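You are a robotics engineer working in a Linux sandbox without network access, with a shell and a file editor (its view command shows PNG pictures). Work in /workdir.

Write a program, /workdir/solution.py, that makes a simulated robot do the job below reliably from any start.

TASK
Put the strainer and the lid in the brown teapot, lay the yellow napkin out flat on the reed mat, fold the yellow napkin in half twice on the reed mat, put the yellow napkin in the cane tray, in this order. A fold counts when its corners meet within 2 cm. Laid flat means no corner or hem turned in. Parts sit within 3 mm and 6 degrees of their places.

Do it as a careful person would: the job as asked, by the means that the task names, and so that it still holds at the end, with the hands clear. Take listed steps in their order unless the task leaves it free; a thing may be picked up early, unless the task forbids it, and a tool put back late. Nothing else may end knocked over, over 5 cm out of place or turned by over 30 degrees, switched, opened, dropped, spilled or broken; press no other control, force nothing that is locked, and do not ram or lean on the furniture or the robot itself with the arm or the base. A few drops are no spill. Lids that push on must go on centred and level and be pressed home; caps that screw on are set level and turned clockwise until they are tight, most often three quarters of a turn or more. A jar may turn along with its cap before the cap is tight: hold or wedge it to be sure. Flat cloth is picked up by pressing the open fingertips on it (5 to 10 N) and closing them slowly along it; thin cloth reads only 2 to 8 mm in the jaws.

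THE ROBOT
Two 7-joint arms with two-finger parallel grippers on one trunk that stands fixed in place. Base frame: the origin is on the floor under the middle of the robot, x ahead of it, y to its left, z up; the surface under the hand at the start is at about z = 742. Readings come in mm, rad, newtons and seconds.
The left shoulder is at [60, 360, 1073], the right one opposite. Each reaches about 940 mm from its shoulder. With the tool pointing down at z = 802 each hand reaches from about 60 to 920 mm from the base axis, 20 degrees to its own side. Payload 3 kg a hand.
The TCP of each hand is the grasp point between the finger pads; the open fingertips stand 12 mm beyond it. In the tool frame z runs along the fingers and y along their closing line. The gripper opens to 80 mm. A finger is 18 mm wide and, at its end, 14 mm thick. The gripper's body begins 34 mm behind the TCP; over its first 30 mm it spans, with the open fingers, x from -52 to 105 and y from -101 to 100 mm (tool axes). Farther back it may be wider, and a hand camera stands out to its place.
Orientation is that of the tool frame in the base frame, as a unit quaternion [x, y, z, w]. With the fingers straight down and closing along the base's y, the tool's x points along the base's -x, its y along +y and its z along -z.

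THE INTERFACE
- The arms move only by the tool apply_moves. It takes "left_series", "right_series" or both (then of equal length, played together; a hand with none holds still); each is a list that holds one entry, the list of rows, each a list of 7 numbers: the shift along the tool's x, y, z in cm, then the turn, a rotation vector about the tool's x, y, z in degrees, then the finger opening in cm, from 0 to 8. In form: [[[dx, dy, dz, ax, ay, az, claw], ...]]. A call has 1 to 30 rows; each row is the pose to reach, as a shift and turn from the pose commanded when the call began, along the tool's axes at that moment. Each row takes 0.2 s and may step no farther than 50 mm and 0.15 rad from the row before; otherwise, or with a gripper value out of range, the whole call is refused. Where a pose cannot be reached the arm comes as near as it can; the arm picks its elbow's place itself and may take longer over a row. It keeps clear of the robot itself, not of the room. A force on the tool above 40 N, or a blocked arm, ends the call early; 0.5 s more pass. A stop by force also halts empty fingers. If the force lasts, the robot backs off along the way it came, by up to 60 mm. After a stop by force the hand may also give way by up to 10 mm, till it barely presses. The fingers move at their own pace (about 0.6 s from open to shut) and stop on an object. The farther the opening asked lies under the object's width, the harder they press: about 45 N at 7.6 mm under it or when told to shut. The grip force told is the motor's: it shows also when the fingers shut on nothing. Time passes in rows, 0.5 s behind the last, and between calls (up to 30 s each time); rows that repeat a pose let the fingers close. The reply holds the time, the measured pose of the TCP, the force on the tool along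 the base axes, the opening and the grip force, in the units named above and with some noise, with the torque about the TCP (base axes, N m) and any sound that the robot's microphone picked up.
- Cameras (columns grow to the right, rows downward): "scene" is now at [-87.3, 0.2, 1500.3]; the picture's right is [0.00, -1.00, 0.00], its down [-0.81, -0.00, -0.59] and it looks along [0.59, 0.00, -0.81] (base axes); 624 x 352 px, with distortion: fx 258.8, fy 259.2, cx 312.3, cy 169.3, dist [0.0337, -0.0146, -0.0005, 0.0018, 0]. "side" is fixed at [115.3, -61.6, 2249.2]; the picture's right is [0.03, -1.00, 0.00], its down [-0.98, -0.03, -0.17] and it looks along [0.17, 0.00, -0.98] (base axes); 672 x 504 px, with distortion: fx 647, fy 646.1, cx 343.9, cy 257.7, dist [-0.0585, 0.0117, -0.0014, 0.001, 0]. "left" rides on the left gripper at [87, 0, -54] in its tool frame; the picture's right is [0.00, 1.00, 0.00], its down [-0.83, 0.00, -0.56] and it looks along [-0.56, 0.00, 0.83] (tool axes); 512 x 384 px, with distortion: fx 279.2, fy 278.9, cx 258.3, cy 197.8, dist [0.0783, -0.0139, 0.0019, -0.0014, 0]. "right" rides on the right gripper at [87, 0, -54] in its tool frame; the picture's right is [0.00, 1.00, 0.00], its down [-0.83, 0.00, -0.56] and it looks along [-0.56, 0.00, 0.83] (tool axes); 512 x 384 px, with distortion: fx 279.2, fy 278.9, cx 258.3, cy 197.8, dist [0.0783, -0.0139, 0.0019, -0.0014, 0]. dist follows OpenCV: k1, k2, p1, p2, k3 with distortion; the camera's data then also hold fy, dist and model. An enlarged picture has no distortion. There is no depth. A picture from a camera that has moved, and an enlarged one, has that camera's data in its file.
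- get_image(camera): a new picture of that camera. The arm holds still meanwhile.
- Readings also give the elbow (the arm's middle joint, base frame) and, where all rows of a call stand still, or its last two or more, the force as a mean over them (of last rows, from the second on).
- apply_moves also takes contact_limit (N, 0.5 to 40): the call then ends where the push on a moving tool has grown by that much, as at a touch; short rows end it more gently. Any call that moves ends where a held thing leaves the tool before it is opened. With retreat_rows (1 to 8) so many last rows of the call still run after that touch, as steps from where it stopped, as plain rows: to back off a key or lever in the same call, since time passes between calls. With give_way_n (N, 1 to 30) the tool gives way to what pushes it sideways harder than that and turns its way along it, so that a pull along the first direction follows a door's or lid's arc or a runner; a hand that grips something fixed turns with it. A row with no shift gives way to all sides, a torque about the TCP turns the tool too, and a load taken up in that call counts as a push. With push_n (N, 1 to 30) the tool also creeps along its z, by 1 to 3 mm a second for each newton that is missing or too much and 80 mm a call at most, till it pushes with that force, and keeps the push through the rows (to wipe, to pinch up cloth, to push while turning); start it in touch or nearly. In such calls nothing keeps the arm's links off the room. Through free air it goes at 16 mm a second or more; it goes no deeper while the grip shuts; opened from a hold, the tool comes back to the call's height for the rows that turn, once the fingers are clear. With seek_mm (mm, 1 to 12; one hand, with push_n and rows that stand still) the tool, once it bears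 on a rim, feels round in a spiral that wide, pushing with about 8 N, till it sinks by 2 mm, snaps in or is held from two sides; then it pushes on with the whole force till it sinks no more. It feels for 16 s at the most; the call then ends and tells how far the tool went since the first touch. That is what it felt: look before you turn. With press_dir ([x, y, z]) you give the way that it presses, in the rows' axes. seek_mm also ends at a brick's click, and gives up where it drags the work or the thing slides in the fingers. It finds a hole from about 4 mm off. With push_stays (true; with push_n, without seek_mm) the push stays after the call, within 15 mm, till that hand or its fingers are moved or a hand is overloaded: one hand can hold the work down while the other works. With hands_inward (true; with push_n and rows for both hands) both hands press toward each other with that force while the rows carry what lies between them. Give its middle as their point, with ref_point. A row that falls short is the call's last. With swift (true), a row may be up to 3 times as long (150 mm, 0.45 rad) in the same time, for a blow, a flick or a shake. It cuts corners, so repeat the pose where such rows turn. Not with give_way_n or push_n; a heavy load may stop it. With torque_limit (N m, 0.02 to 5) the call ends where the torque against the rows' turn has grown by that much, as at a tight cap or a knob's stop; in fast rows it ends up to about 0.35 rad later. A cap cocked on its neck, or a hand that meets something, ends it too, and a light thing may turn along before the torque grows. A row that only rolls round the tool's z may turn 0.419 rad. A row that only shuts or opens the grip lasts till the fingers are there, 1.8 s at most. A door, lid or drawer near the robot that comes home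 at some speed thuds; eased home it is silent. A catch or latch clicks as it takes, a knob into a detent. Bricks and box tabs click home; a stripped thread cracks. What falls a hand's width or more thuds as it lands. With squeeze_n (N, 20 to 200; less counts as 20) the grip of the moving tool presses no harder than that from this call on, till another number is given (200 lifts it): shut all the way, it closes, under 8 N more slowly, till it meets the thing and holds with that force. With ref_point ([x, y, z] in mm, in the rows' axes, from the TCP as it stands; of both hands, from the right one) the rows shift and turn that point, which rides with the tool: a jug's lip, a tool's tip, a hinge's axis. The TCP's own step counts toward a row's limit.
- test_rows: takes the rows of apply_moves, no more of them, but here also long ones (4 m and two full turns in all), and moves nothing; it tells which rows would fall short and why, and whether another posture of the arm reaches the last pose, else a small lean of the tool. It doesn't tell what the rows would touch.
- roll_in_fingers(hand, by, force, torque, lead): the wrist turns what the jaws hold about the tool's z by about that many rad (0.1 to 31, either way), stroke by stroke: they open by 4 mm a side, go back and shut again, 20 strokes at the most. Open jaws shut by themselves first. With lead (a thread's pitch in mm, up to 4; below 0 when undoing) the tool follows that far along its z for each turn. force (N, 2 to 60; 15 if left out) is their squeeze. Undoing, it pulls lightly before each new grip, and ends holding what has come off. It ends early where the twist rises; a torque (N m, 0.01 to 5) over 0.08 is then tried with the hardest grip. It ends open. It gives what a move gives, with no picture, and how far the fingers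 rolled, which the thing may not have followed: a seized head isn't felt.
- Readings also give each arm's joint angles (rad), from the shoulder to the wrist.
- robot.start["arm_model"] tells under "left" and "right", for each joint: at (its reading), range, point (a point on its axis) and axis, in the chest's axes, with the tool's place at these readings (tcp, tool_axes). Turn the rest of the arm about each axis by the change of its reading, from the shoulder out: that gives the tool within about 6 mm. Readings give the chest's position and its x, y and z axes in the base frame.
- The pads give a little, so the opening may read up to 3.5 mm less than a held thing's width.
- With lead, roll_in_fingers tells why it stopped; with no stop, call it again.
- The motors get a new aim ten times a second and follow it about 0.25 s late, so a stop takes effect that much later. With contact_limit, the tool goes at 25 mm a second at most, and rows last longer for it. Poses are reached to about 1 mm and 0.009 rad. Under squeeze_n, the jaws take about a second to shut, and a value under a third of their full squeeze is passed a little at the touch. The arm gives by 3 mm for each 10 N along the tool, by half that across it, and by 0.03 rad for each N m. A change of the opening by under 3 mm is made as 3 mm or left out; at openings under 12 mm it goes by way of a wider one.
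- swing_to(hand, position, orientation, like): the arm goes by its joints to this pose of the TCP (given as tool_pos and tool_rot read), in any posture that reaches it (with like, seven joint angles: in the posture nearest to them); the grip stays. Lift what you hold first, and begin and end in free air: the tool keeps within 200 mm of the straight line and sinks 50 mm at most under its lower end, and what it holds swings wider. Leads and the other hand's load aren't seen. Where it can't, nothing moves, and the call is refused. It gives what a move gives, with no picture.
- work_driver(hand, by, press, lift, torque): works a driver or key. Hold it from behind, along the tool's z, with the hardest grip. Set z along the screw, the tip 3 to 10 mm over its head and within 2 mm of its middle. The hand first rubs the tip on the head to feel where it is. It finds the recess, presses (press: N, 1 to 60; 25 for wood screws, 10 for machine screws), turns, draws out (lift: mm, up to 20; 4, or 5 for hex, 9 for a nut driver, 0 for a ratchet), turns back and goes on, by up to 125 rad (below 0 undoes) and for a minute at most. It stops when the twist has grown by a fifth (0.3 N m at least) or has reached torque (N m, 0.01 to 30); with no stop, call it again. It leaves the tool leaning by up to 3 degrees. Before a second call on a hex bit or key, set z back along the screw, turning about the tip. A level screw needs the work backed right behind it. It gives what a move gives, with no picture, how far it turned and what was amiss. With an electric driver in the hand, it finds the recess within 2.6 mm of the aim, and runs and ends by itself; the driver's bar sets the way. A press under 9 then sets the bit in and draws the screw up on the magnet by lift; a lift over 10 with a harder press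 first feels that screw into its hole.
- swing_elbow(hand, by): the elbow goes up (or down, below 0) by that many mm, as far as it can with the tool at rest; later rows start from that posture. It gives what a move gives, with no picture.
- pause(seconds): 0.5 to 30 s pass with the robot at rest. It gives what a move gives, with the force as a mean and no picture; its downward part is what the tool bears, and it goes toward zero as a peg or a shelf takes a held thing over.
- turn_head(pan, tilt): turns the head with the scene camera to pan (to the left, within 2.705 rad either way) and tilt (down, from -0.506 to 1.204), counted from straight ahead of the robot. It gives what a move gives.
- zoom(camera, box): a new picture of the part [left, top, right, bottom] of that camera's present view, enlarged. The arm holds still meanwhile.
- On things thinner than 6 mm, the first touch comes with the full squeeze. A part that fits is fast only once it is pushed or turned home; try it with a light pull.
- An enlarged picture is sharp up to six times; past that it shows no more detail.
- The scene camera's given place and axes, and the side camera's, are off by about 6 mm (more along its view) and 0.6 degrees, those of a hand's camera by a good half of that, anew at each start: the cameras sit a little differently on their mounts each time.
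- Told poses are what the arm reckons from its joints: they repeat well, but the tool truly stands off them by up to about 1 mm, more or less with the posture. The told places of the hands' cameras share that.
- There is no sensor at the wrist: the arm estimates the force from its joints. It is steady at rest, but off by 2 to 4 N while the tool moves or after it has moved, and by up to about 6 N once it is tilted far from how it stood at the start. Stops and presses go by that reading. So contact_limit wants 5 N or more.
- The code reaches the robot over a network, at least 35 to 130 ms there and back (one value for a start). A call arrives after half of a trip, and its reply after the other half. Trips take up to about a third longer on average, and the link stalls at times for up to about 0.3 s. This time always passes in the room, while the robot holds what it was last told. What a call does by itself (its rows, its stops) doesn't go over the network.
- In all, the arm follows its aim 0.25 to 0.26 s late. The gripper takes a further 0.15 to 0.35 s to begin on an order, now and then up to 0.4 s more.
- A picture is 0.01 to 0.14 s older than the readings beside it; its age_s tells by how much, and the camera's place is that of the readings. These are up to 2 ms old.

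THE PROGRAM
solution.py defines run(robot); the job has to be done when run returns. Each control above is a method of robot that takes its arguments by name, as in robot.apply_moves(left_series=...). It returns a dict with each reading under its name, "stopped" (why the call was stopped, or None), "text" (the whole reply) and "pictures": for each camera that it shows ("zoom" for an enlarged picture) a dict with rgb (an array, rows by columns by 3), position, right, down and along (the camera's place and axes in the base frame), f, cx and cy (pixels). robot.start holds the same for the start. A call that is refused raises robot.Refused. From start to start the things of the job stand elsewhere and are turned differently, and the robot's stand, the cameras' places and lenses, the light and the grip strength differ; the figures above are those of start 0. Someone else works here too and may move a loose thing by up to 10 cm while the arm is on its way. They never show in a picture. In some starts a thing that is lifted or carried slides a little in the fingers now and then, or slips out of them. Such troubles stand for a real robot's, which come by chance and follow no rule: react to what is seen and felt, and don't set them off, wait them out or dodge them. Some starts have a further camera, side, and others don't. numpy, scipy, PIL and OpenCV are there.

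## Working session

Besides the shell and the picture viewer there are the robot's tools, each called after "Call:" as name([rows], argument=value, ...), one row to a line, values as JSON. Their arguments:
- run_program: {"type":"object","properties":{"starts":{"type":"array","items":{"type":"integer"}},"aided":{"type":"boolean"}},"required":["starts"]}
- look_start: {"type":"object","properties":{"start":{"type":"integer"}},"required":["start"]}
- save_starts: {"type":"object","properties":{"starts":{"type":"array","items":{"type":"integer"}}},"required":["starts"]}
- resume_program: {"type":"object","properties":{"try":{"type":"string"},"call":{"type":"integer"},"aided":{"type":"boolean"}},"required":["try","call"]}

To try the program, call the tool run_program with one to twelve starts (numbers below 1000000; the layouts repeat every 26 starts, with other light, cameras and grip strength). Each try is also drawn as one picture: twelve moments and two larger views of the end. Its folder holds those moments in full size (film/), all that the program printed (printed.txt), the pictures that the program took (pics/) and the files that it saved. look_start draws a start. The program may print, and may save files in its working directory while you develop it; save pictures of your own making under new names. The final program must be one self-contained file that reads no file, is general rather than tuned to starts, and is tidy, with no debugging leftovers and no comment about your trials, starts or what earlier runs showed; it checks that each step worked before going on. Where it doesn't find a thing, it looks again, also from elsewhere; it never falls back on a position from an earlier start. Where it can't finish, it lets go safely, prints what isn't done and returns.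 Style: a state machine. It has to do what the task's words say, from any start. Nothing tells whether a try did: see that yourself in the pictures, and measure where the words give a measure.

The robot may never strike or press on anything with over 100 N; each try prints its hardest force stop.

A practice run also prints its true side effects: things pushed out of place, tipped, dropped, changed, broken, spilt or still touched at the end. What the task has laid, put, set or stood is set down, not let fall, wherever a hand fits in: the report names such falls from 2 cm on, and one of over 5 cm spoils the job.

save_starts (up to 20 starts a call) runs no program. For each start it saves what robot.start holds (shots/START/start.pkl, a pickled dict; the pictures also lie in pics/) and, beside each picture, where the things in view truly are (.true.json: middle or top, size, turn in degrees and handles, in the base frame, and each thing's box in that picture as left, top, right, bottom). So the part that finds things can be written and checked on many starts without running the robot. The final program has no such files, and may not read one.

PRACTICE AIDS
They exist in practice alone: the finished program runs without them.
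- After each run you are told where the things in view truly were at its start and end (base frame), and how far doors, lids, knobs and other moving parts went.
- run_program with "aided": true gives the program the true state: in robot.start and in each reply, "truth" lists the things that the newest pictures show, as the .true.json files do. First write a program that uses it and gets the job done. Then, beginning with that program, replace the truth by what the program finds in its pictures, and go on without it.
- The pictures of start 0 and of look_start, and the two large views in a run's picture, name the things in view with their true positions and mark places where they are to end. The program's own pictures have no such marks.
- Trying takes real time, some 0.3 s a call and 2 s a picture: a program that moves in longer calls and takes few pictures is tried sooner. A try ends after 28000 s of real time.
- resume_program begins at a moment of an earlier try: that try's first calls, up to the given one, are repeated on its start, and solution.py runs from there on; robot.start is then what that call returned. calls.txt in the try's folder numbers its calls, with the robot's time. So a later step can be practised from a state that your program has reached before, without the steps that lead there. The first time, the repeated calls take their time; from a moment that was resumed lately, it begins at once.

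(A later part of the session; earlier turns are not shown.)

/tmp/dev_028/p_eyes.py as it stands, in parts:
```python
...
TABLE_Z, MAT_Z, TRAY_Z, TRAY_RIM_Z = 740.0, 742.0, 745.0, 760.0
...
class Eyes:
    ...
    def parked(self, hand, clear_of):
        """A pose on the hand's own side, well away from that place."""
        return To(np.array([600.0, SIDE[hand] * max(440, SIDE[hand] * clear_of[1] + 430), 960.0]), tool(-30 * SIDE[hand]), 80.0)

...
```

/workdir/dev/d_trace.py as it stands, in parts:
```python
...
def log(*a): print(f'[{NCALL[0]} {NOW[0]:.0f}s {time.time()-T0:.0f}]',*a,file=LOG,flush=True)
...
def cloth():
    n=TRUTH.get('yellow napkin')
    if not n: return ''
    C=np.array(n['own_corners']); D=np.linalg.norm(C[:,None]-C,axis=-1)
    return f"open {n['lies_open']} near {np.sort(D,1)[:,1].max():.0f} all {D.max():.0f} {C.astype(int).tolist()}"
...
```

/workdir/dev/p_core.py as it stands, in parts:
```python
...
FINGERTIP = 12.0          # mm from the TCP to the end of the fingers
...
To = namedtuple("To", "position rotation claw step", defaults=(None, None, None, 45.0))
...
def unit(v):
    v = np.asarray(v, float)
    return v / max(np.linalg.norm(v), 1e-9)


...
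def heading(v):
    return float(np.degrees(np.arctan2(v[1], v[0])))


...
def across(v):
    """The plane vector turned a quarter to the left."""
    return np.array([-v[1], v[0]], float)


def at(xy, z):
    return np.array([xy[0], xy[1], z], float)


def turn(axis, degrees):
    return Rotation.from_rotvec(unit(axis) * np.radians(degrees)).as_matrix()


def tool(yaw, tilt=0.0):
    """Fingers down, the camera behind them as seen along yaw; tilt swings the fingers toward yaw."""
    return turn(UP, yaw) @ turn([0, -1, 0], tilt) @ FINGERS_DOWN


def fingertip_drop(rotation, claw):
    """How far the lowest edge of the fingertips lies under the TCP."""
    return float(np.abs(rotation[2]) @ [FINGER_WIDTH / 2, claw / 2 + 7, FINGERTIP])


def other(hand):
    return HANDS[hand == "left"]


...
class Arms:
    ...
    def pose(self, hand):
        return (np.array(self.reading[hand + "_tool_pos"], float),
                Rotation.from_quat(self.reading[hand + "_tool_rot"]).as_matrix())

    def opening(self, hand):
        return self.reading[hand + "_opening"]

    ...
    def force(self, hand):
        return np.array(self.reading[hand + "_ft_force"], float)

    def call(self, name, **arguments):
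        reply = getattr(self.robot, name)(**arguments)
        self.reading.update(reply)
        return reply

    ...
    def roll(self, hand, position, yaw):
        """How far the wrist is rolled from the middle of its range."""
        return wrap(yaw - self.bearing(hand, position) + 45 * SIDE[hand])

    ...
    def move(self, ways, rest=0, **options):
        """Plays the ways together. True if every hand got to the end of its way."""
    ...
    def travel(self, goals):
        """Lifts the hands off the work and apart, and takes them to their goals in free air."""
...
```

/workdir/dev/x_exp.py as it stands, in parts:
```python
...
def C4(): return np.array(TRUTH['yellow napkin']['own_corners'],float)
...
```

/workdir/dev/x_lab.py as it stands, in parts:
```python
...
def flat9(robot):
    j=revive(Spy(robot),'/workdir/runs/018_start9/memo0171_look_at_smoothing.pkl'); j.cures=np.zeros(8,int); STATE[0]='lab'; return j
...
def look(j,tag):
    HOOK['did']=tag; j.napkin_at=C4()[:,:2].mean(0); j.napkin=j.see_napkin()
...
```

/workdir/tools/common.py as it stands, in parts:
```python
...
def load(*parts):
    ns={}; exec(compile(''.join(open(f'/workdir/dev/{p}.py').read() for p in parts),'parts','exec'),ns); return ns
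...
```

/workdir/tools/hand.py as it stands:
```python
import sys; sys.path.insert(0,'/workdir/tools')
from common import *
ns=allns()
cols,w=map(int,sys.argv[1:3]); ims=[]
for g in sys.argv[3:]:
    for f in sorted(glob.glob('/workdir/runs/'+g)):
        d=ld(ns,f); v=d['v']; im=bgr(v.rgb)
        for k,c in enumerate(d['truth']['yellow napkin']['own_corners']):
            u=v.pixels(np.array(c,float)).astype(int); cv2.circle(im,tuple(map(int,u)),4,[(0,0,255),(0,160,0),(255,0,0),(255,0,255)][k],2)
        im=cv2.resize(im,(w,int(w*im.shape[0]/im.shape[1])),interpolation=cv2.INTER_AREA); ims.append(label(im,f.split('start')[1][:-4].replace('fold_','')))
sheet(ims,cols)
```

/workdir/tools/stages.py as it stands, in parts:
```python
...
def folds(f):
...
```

View /tmp/m.png

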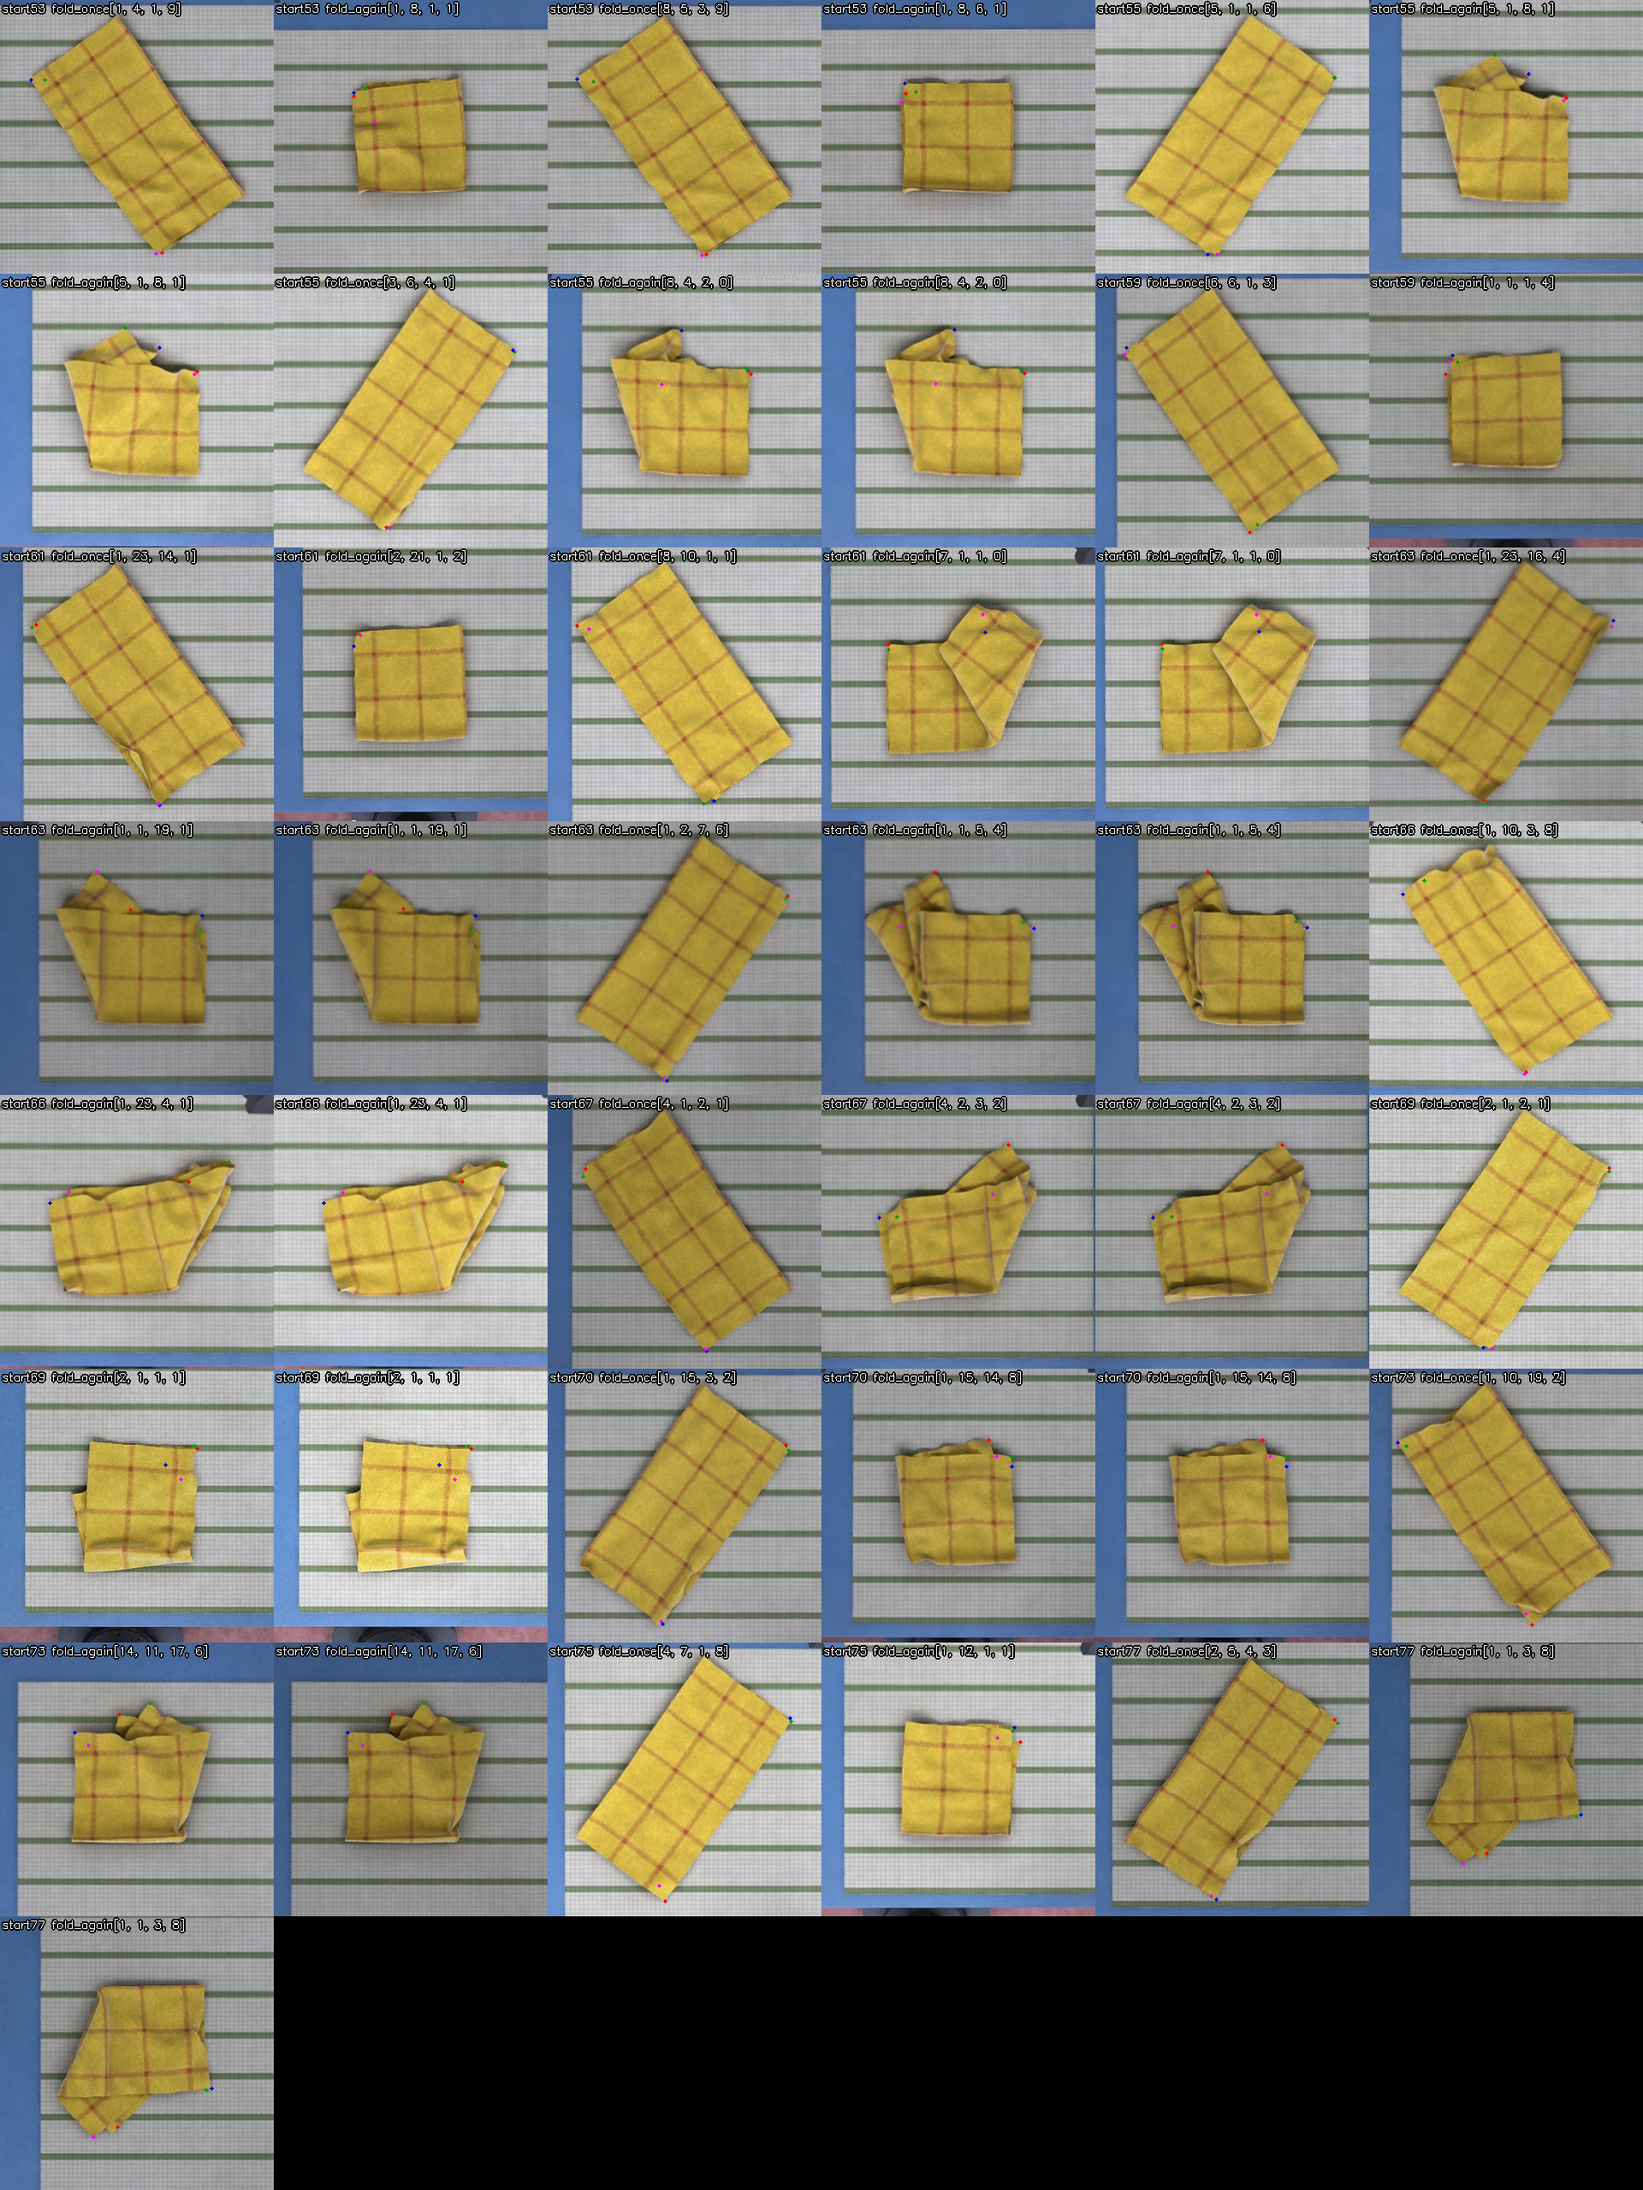

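```bash
cd /workdir; python3 - <<'E'
import sys; sys.argv=['','034']; sys.path.insert(0,'tools')
from stages import *
for f in sorted(glob.glob('/workdir/runs/034*/log.txt')):
    for c in folds(f):
        if c['kind']!='fold_once': continue
        Q=c['Q']; d=(Q[1:3].mean(0)-Q[[0,3]].mean(0)); d/=np.linalg.norm(d); s=np.array([-d[1],d[0]]); M=np.array([[*d,0],[*s,0],[0,0,1]])
        S=c['st']; C0=S['start']['C']; idx=[np.linalg.norm(C0[:,:2]-q,axis=1).argmin() for q in Q]
        for a,b,h,sg in((0,1,'R',-1),(3,2,'L',1)):
            k=idx[a]; v=M@(C0[k]-S['grip'][h]); t=M@(S['grip']['C'][k]-S['grip'][h])
            print(f.split('start')[1].split('/')[0].rjust(3),h,'corner#',k,'hem',idx[0],idx[3],'z0',int(C0[k,2]-742),'pin',round(-v[0]-8),'inset',round(v[1]*sg),'| tip out',round(t[1]*sg),'z',round(t[2]),'| end z',int(S['done']['C'][k,2]-742),'lower z',int(S['done']['C'][idx[b],2]-742))
E
python3 tools/hand.py 6 320 '034_start*/v*fold_again_mid*.pkl' '034_start*/v*fold_again_end*.pkl'
```

```text
101 R corner# 3 hem 3 2 z0 1 pin 26 inset 12 | tip out 9 z -13 | end z 14 lower z 2
101 L corner# 2 hem 3 2 z0 4 pin 29 inset 11 | tip out 8 z 6 | end z 3 lower z 3
 78 R corner# 1 hem 1 0 z0 1 pin 28 inset 10 | tip out 5 z -12 | end z 17 lower z 7
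 78 L corner# 0 hem 1 0 z0 1 pin 27 inset 16 | tip out 15 z -12 | end z 14 lower z 9
 80 R corner# 0 hem 0 3 z0 1 pin 29 inset 14 | tip out 14 z -13 | end z 15 lower z 1
 80 L corner# 3 hem 0 3 z0 1 pin 26 inset 16 | tip out 10 z -7 | end z 16 lower z 1
 81 R corner# 0 hem 0 3 z0 1 pin 28 inset 18 | tip out 13 z -13 | end z 6 lower z 1
 81 L corner# 3 hem 0 3 z0 3 pin 28 inset 16 | tip out 4 z 7 | end z 5 lower z 8
 83 R corner# 0 hem 0 3 z0 1 pin 31 inset 13 | tip out 13 z -11 | end z 18 lower z 4
 83 L corner# 3 hem 0 3 z0 2 pin 29 inset 15 | tip out 4 z 7 | end z 10 lower z 8
 86 R corner# 1 hem 1 0 z0 1 pin 32 inset 17 | tip out 7 z 13 | end z 6 lower z 4
 86 L corner# 0 hem 1 0 z0 4 pin 29 inset 12 | tip out 1 z 0 | end z 11 lower z 1
 90 R corner# 2 hem 2 1 z0 12 pin 41 inset 14 | tip out 12 z -22 | end z 20 lower z 1
 90 L corner# 1 hem 2 1 z0 2 pin 28 inset 14 | tip out 13 z -12 | end z 17 lower z 3
 91 R corner# 0 hem 0 3 z0 1 pin 25 inset 18 | tip out 11 z 9 | end z 3 lower z 1
 91 L corner# 3 hem 0 3 z0 5 pin 30 inset 15 | tip out 0 z 9 | end z 3 lower z 2
 93 R corner# 1 hem 1 2 z0 7 pin 27 inset 10 | tip out 3 z 0 | end z 7 lower z 1
 93 L corner# 2 hem 1 2 z0 15 pin 21 inset 12 | tip out 9 z 4 | end z 2 lower z 3
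 98 R corner# 3 hem 3 2 z0 6 pin 26 inset 14 | tip out 3 z 4 | end z 5 lower z 1
 98 L corner# 2 hem 3 2 z0 16 pin 20 inset 4 | tip out 2 z 8 | end z 3 lower z 5
```

View /tmp/m.png

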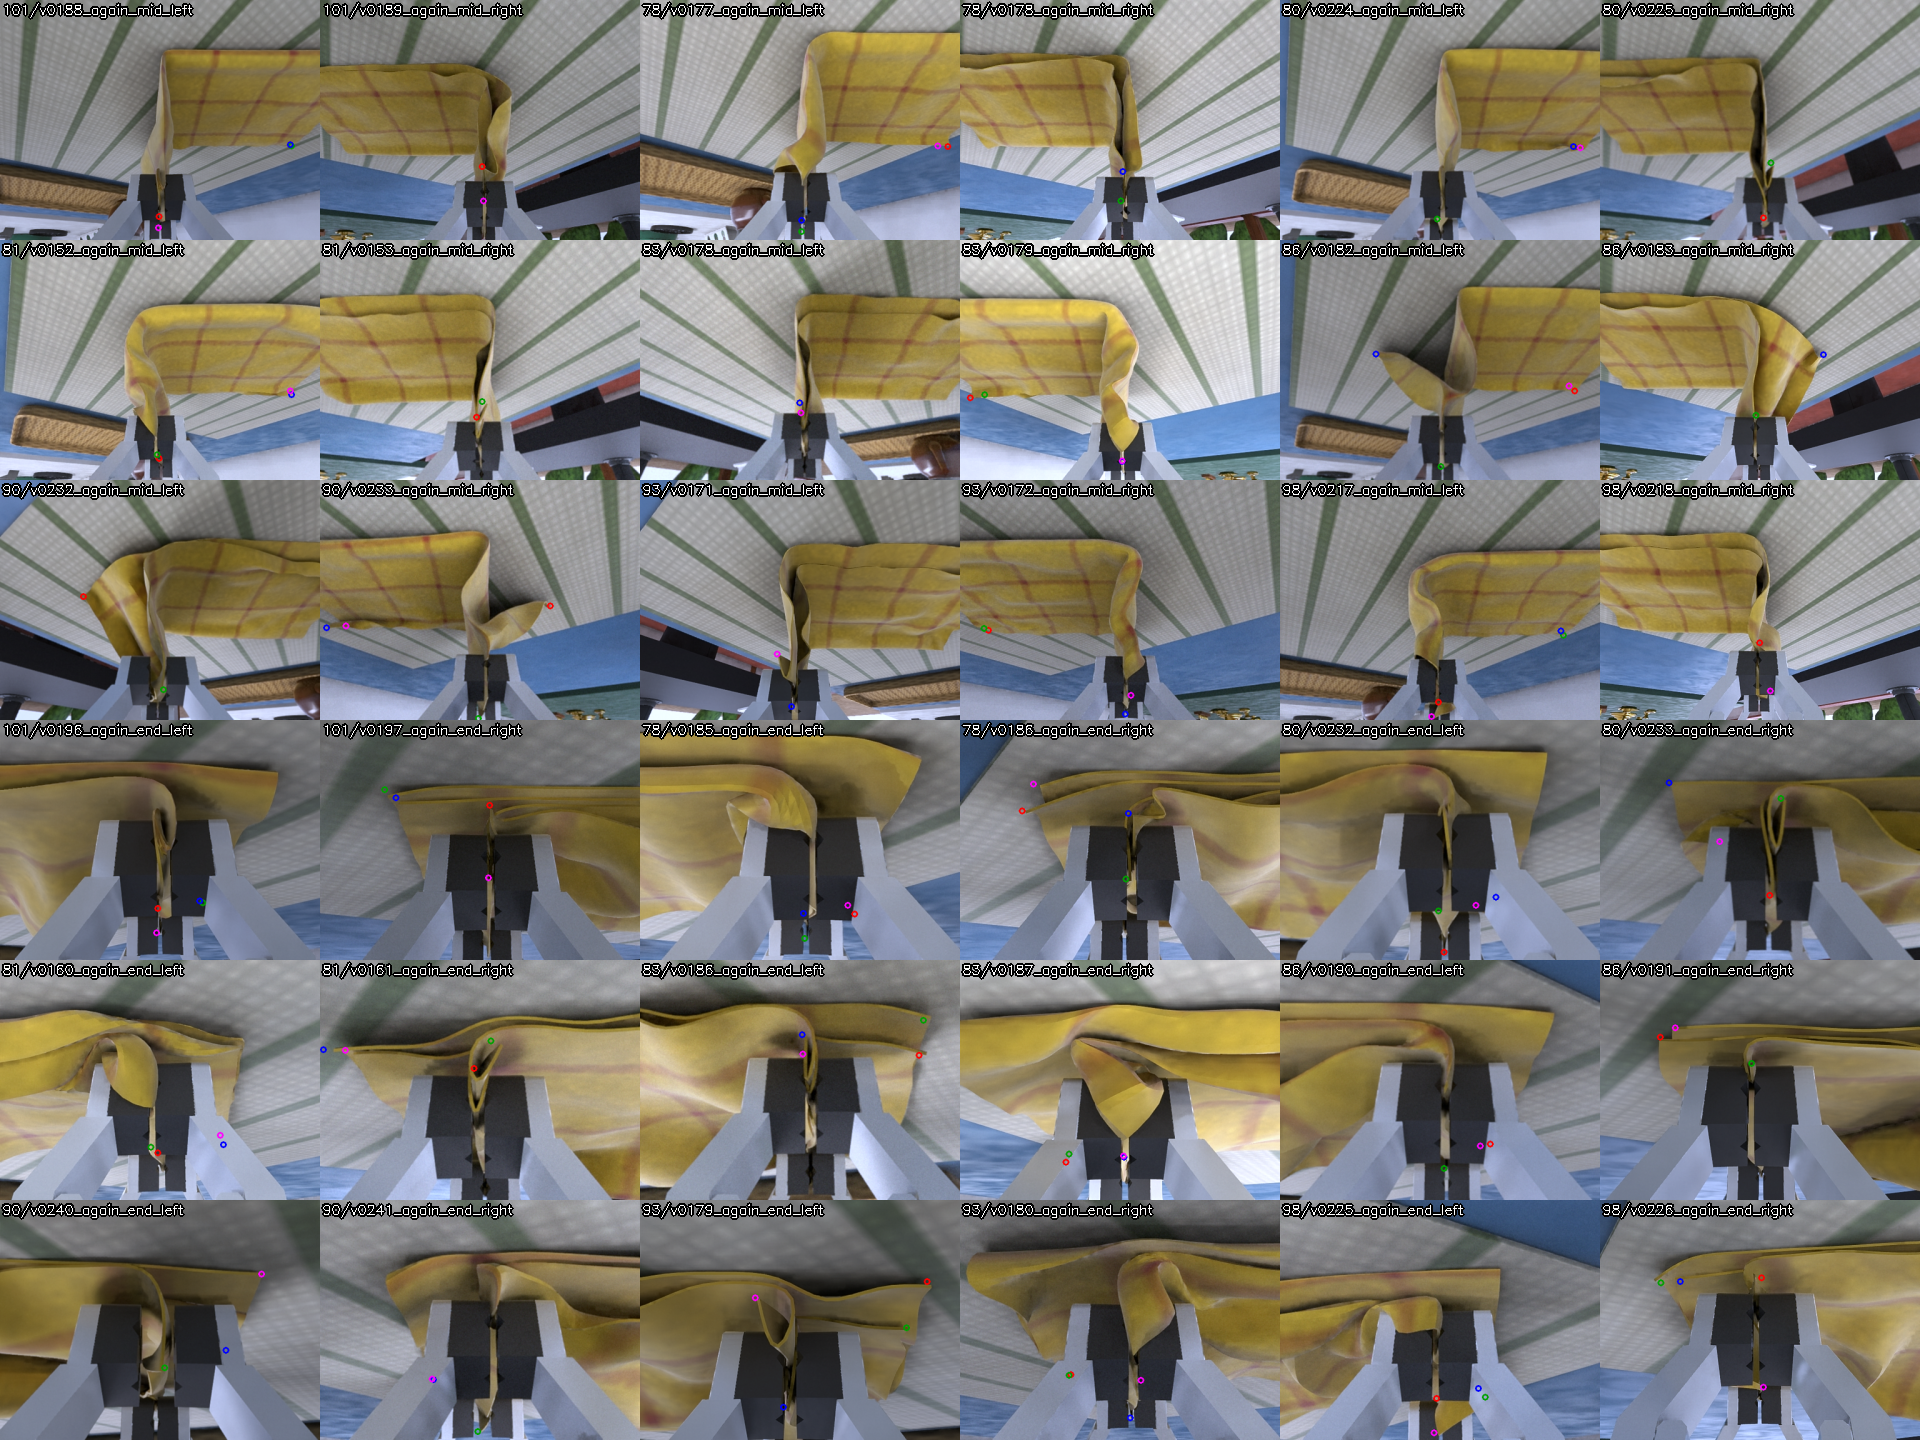

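```bash
cd /workdir; head -20 runs/033_start9/log.txt | cut -c1-260; cat tools/snaps.py; python3 - <<'E'
import pickle
d=pickle.load(open('/workdir/runs/018_start9/memo0171_look_at_smoothing.pkl','rb'))
print(d['truth']['yellow napkin'],d['table'])
E
```

```text
[4 343s 35] pressed True L[425.7 101.6 755. ] F[-3.5  1.6  9.6] o35.4 g0.0 R[ 429.8 -158.4  755.1] F[-3.9 -2.1  8.7] o35.7 g0.1
[6 349s 55]    lift True [(2.0, 13.6), (2.0, 21.2)] 
[6 349s 55] REL grip 3-2:[-251.5    0.8   17. ] 0-1:[-254.7   -2.    18. ] | z [22.  4.  5. 22.] open 0.87 near 255 all 394 [[4
[7 354s 74] REL end 3-2:[-35.9   3.4  -1. ] 0-1:[-24.1  -1.4  -2. ] | z [4. 6. 5. 4.] open 0.48 near 36 all 288 [[68
[7 354s 74] open 0.48 near 36 all 288 [[685, -156, 746], [709, -153, 748], [714, 131, 747], [678, 132, 746]]
[9 357s 91] SNAP f1free [730.  122.3 798.1] [ 0.2 -0.6 -1.7] o 30.3 open 0.48 near 20 all 288 [[713, -153, 755], [710, -154, 744], [715, 131, 747], [697, 133, 756]]
[10 357s 92] SNAP f1free [ 736.4 -137.8  799.8] [-0.3  0.  -1.7] o 29.9 open 0.48 near 20 all 288 [[713, -153, 755], [710, -154, 744], [715, 131, 747], [697, 133, 756]]
[10 357s 92] REL free 3-2:[-17.8   3.2   9. ] 0-1:[ 3.1  0.8 11. ] | z [13.  2.  5. 14.] open 0.48 near 20 all 288 [[71
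[10 357s 92] open 0.48 near 20 all 288 [[713, -153, 755], [710, -154, 744], [715, 131, 747], [697, 133, 756]]
[11 361s 104] pressed L[659.1 112.8 756.1] F[ 0.1 -0.9  8.7] o3.7 g0.1 R[ 653.8 -143.8  756.4] F[-2.9 -2.7 11.3] o4.1 g0.4
[13 364s 126] SNAP f1flat [691.2 116.2 800.4] [-0.8  0.  -1.1] o 72.1 open 0.48 near 21 all 287 [[712, -150, 754], [709, -151, 743], [713, 133, 746], [695, 135, 756]]
[14 364s 127] SNAP f1flat [ 686.6 -141.8  799.9] [-1.3 -1.3 -0.3] o 72.4 open 0.48 near 21 all 287 [[712, -150, 754], [709, -151, 743], [713, 133, 746], [695, 135, 756]]
[14 364s 127] REL flat 3-2:[-17.8   3.2  10. ] 0-1:[ 3.1  0.8 11. ] | z [12.  1.  4. 14.] open 0.48 near 21 all 287 [[71
[14 364s 127] open 0.48 near 21 all 287 [[712, -150, 754], [709, -151, 743], [713, 133, 746], [695, 135, 756]]
[16 369s 134] NAPKIN after fold1 area 51 box [155.  306.9] flaws  open 0.48 near 21 all 287 [[712, -150, 754], [709, -151, 743], [713, 133, 746], [695, 135, 756]] 
[19 379s 168]    slide True [636.7 -12.8] 90.0 [-70.  10.] -60.0
[19 379s 168] REL slid 3-2:[-18.7   1.6  10. ] 0-1:[ 2.7  0.7 11. ] | z [12.  1.  4. 14.] open 0.49 near 21 all 288 [[48
[19 379s 168] open 0.49 near 21 all 288 [[487, -136, 754], [485, -134, 743], [733, 8, 746], [725, 25, 756]]
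[21 384s 178] NAPKIN after slid area 51 box [154.5 306.4] flaws  open 0.49 near 21 all 288 [[487, -136, 754], [485, -134, 743], [733, 8, 746], [725, 25, 756]] 
[21 384s 178] Pair(middle=array([443.2, -72.7]), angle=124.31512936071577, span=112.34932147313384, tilt=18) Pair(middle=array([697.5,  75.3]), angle=117.81623464722036, span=116.24091014425711, tilt=18)
import sys; sys.path.insert(0,'/workdir/tools')
from common import *
fs=sorted(sum((glob.glob(f'/workdir/runs/{a}') for a in sys.argv[1].split(',')),[]))
cols=int(sys.argv[2]); w=int(sys.argv[3]) if len(sys.argv)>3 else 380
sheet([label(cv2.resize(cv2.imread(f),(w,w*3//4),interpolation=cv2.INTER_AREA),f.split('start')[1].replace('.png','')) for f in fs],cols)
{'name': 'yellow napkin', 'centre': [561.0, -19.0, 744.0], 'corners': [[705.0, 134.0, 747.0], [415.0, 116.0, 743.0], [419.0, -174.0, 743.0], [712.0, -153.0, 746.0]], 'top_z': 755.0, 'own_corners': [[419.0, -174.0, 743.0], [712.0, -153.0, 746.0], [705.0, 134.0, 747.0], [415.0, 116.0, 743.0]], 'lies_open': 0.96} {'mat': array([564.34573422, -69.55046226]), 'tray': array([ 549.34573422, -419.55046226]), 'pot': array([ 669.48511209, -421.7097785 ]), 'tray_yaw': 0}
```

```bash
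cd /workdir; cp dev/x_lab.py dev/x_exp.py; cat >> dev/x_exp.py <<'E'
def one(j,h,hem,d,c,pin,above,step=3,lean=0.):
    yaw=min((heading(d)+90,heading(d)-90),key=lambda y:abs(j.arms.roll(h,hem,y)))
    R=turn(at(across(d),0),-lean)@tool(yaw); spot=hem+d*(pin-c/2)
    return To(at(spot-FINGERTIP*R[:2,2],MAT_Z+above+fingertip_drop(R,c)),R,float(c),step)
def zs(j,tag,h): 
    r=j.arms.call('zoom',camera=h,box=[256-110,384-165,256+110,384]); cv2.imwrite(f's{NCALL[0]:03d}_{tag}_{h}.png',r['pictures']['zoom']['rgb'][:,:,::-1])
    log('SNAP',tag,j.arms.pose(h)[0],j.arms.force(h),'o',j.arms.opening(h),cloth())
def trial(j,tag,h,hem,d,pin,pre=None,lean=0.,dc=4,depth=3):
    a=j.arms; S=lambda c,above,step=3,pin=pin,lean=lean:one(j,h,hem,d,c,pin,above,step,lean)
    c0=pin+8; first=(lambda z,s:S(pre[1]-pre[0],z,s,pre[1],0)) if pre else (lambda z,s:S(c0,z,s))
    a.travel({h:first(130,45),other(h):j.eyes.parked(other(h),hem)})
    a.move({h:[first(30,40),first(6,14),first(-depth,3),first(-depth,3)]})
    if pre:
        w=pre[1]-pre[0]
        a.move({h:[S(c,-depth,3,pre[1],0) for c in (*np.linspace(w,2,6)[1:],2,2)]}); zs(j,tag+'gath',h)
        a.move({h:[S(c,-depth,3,pre[1],0) for c in (*np.linspace(2,w,6)[1:],w,w)]+[S(w,22,10,pre[1],0),S(c0,22,20)]},rest=1); zs(j,tag+'pre',h)
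        a.move({h:[S(c0,6,10),S(c0,-depth),S(c0,-depth)]})
    a.move({h:[S(c,-depth) for c in np.arange(c0-dc,pin-12,-dc)]},rest=2); zs(j,tag+'half',h)
    a.move({h:[S(c,-depth) for c in (*np.arange(pin-16,0,-4),0,0,0)]+[S(0,4)]},rest=1); zs(j,tag+'shut',h)
    a.move({h:[S(24,4,3,pin+12)]*3+[S(24,35,12,pin+12)]})
def run(robot):
    j=flat9(robot); a=j.arms
    try:
        def site(p,q,s):
            C=C4()[:,:2]; u=unit(C[q]-C[p]); d=across(u); d=d*np.sign(d@(C.mean(0)-C[p])); return C[p]+s*u,d
        C=C4()[:,:2]; base=C.copy()
        def site0(p,q,s):
            u=unit(base[q]-base[p]); d=across(u); d=d*np.sign(d@(base.mean(0)-base[p])); return base[p]+s*u,d
        trial(j,'A15mid','left',*site0(0,3,145),15)
        trial(j,'B20side','left',*site0(3,2,100),20)
        trial(j,'Cpre_side','left',*site0(3,2,200),28,pre=(14,44))
        trial(j,'D43side','right',*site0(0,1,100),43)
        trial(j,'Eslow','right',*site0(0,1,200),28,dc=1)
        trial(j,'Flean','left',*site0(1,2,145),28,lean=3.)
        trial(j,'Cpre_corner','left',*site(3,0,14),28,pre=(14,44))
        trial(j,'A15corner','right',*site(0,3,14),15)
        look(j,'end')
    except Exception: log(traceback.format_exc())
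E
tools/mk.sh 9999 dev/../x_exp.py 2>&1 | tail -1; tools/mk.sh 9999 x_exp.py
```

```text
1635 ../solution.py
1729 ../solution.py
```

Call:
resume_program(try="018_start9", call=171, aided=true)

```text
start 9: the program ran to its end; ended at 462 s after 69 calls; force stops 0; side effects: none; picture: runs/035_start9/film.png
truly, at the start (base frame, mm): teapot strainer middle [791.0, 246.0, 768.0], turned -126.0 degrees; brown teapot lid middle [676.0, 387.0, 756.0], turned 84.0 degrees; yellow napkin middle [511.0, 308.0, 761.0], its own corners [[429.0, 308.0, 741.0], [483.0, 249.0, 741.0], [607.0, 260.0, 757.0], [477.0, 340.0, 777.0]], 23% lying open; reed mat top [565.0, -70.0, 742.0], turned 0.0 degrees; tea tray top [547.0, -420.0, 745.0], turned -90.0 degrees
truly, at the end (base frame, mm): teapot strainer middle [670.0, -423.0, 808.0], turned -125.0 degrees; brown teapot lid middle [669.0, -424.0, 846.0], turned 84.0 degrees; yellow napkin middle [561.0, -11.0, 745.0], its own corners [[411.0, -154.0, 743.0], [703.0, -151.0, 745.0], [704.0, 136.0, 747.0], [435.0, 127.0, 743.0]], 92% lying open; reed mat top [565.0, -70.0, 742.0], turned 0.0 degrees; tea tray top [547.0, -420.0, 745.0], turned -90.0 degrees; brown teapot middle [670.0, -420.0, 785.0], turned -90.0 degrees; cane tray middle [547.0, -420.0, 751.0], turned -90.0 degrees
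```

```bash
cd /workdir; grep -E "SNAP|Trace|Error" runs/035_start9/log.txt | cut -c1-220; python3 tools/snaps.py '035*/s0*.png' 5 380
```

```text
[5 343s 32] SNAP A15midhalf [428.8 -30.2 755. ] [-6.6 -0.6  8.1] o 11.6 open 0.95 near 287 all 418 [[420, -173, 743], [712, -153, 746], [704, 134, 747], [415, 114, 743]]
[7 345s 40] SNAP A15midshut [432.5 -28.7 757.5] [-1.   0.1 -1.1] o 2.0 open 0.93 near 287 all 415 [[417, -165, 743], [712, -153, 746], [705, 134, 747], [416, 112, 743]]
[12 356s 63] SNAP B20sidehalf [517.8 108.1 755.4] [-0.5 -0.4 -0.4] o 10.2 open 0.93 near 287 all 414 [[418, -165, 743], [712, -153, 746], [705, 134, 747], [423, 119, 743]]
[14 359s 74] SNAP B20sideshut [516.2 102.7 757.1] [ 0.6 -1.6 -2. ] o 1.7 open 0.91 near 289 all 411 [[418, -165, 743], [710, -150, 746], [695, 139, 747], [427, 123, 743]]
[19 368s 95] SNAP Cpre_sidegath [618.7  86.  755.4] [-1.7  3.   8.2] o 2.0 open 0.89 near 293 all 400 [[417, -163, 743], [710, -151, 746], [683, 135, 751], [438, 129, 743]]
[21 371s 106] SNAP Cpre_sidepre [615.5 118.7 776. ] [-0.7 -1.7 -1.6] o 35.7 open 0.92 near 290 all 411 [[417, -163, 743], [710, -151, 745], [698, 137, 747], [431, 127, 743]]
[24 374s 121] SNAP Cpre_sidehalf [616.9 111.3 755.1] [-0.3  2.   7.5] o 19.4 open 0.93 near 289 all 412 [[417, -163, 743], [710, -151, 745], [700, 136, 747], [428, 126, 743]]
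[26 377s 133] SNAP Cpre_sideshut [616.2 100.6 757.5] [ 0.3  0.  -1.6] o 2.0 open 0.91 near 289 all 407 [[417, -163, 743], [710, -151, 745], [694, 135, 750], [429, 126, 743]]
[31 387s 158] SNAP D43sidehalf [ 518.9 -140.9  755.3] [-0.2 -1.8  5.2] o 34.7 open 0.92 near 290 all 411 [[420, -167, 743], [710, -151, 745], [699, 135, 747], [427, 124, 743]]
[33 391s 172] SNAP D43sideshut [ 516.5 -123.4  759.4] [-0.6 -1.3 -1.1] o 8.8 open 0.88 near 276 all 405 [[427, -165, 743], [703, -154, 746], [699, 135, 747], [427, 123, 743]]
[38 406s 212] SNAP Eslowhalf [ 619.5 -139.4  755.5] [-0.1 -1.4  7. ] o 16.7 open 0.92 near 287 all 412 [[418, -165, 743], [705, -153, 745], [700, 135, 747], [427, 123, 743]]
[40 408s 223] SNAP Eslowshut [ 617.1 -131.1  759.8] [-0.9 -0.3 -1.5] o 2.0 open 0.9 near 281 all 412 [[419, -166, 743], [700, -153, 743], [700, 135, 747], [427, 123, 743]]
[45 419s 244] SNAP Fleanhalf [693.3  -8.  754.8] [3.6 0.4 4.9] o 19.7 open 0.91 near 286 all 412 [[419, -166, 743], [705, -152, 745], [700, 135, 747], [427, 123, 743]]
[47 422s 254] SNAP Fleanshut [681.   -8.9 757.8] [ 0.5 -0.9 -1.7] o 1.7 open 0.89 near 289 all 411 [[419, -166, 743], [708, -145, 745], [704, 130, 747], [427, 123, 743]]
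[52 433s 280] SNAP Cpre_cornergath [470.4 106.6 755.2] [-4.5 -1.4 14.8] o 2.4 open 0.88 near 283 all 412 [[412, -155, 743], [705, -150, 744], [706, 133, 747], [450, 121, 742]]
[54 436s 289] SNAP Cpre_cornerpre [436.7 108.8 776.2] [ 1.6 -0.2 -1.6] o 35.4 open 0.9 near 283 all 411 [[412, -154, 743], [705, -150, 744], [706, 133, 747], [425, 126, 743]]
[57 439s 299] SNAP Cpre_cornerhalf [445.2 107.6 755.1] [-4.9  0.9 10.3] o 20.4 open 0.9 near 283 all 411 [[412, -154, 743], [705, -150, 744], [706, 133, 747], [437, 120, 743]]
[59 442s 309] SNAP Cpre_cornershut [455.1 108.1 757.3] [-2.3 -2.1 -3.1] o 2.0 open 0.9 near 286 all 412 [[412, -155, 743], [705, -150, 745], [704, 136, 747], [455, 119, 751]]
[64 453s 327] SNAP A15cornerhalf [ 426.1 -140.4  755.4] [ 0.4 -0.2  5.9] o 6.5 open 0.91 near 287 all 410 [[414, -154, 742], [703, -151, 745], [704, 136, 747], [435, 127, 743]]
[66 456s 332] SNAP A15cornershut [ 429.1 -141.9  759.2] [-0.1  0.9 -0.5] o 0.0 open 0.92 near 287 all 412 [[411, -154, 743], [703, -151, 745], [704, 136, 747], [435, 127, 743]]
```

View /tmp/m.png

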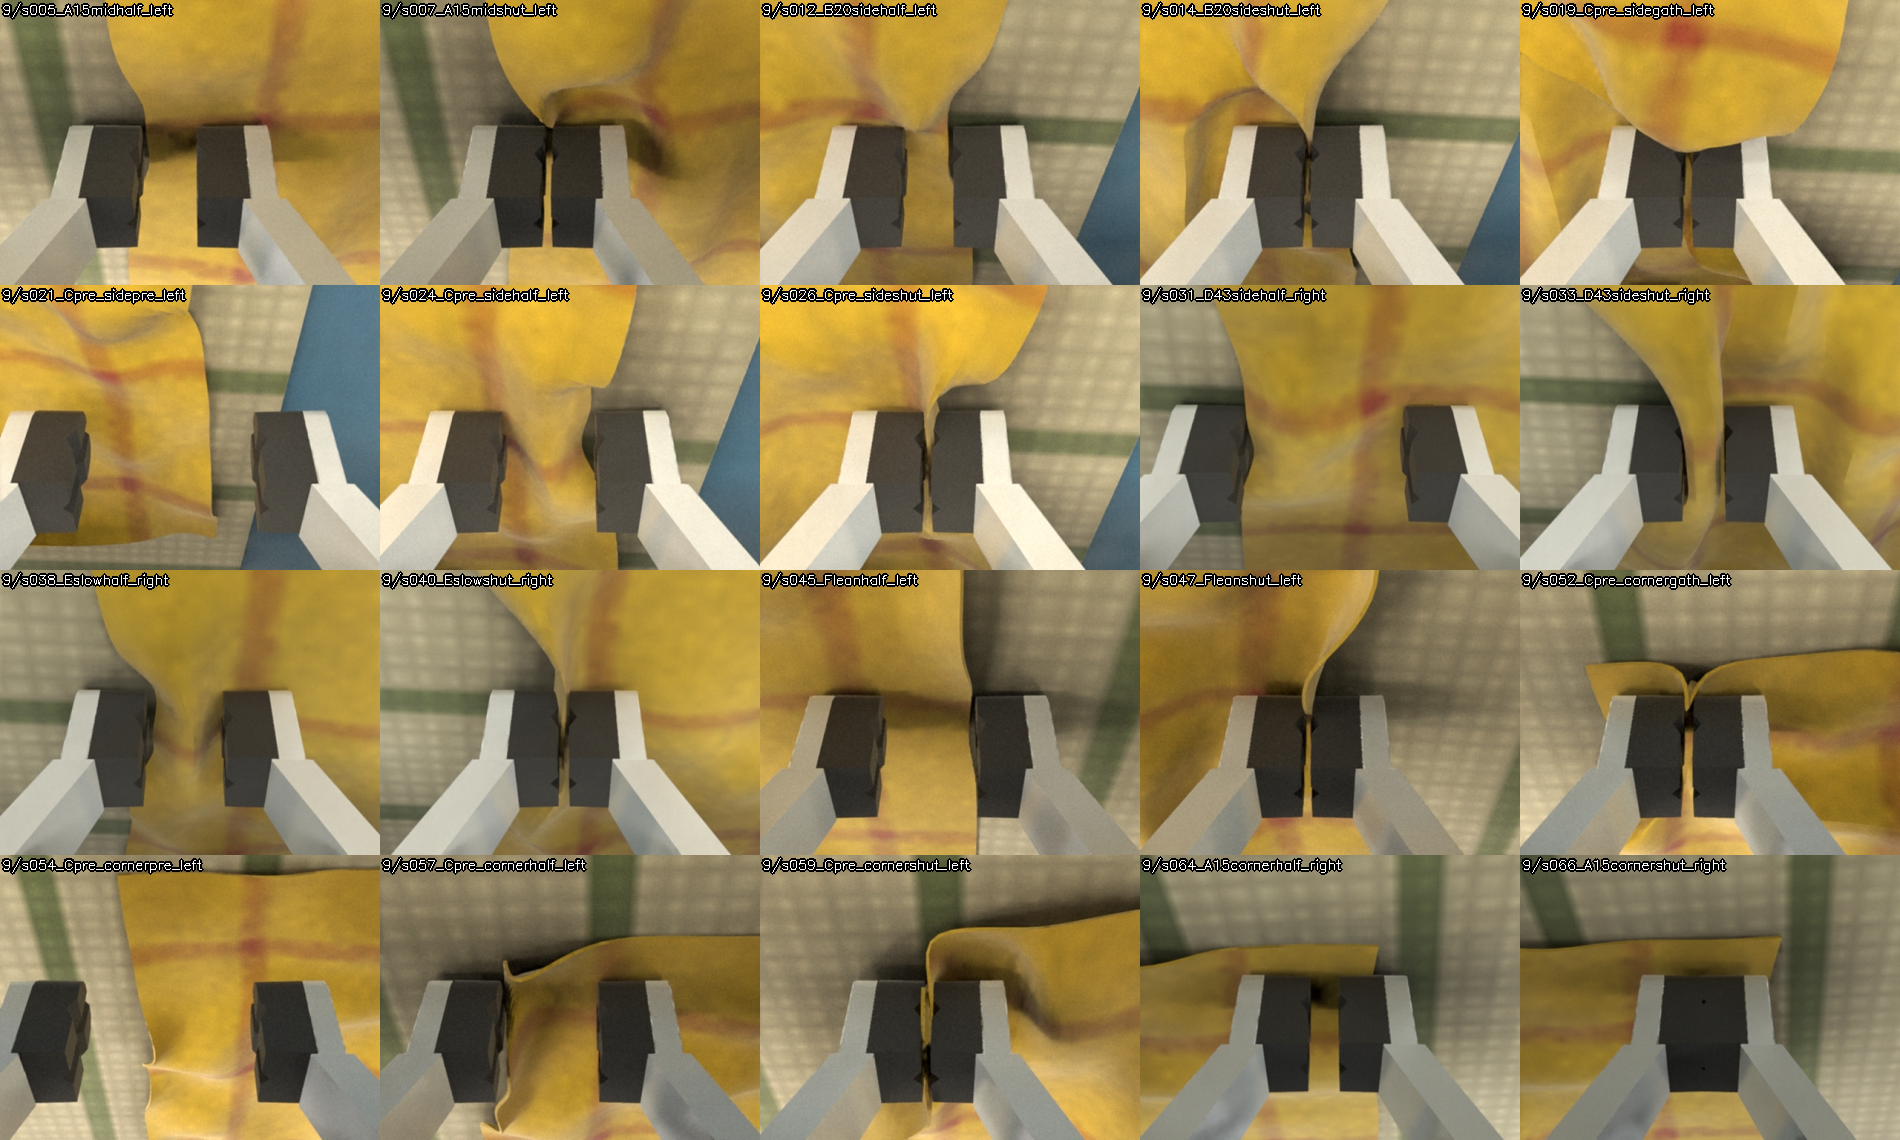

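```bash
cd /workdir; python3 tools/snaps.py '035*/s021*.png,035*/s045*.png,035*/s052*.png,035*/s057*.png' 2 900
```

```text
(no output)
```

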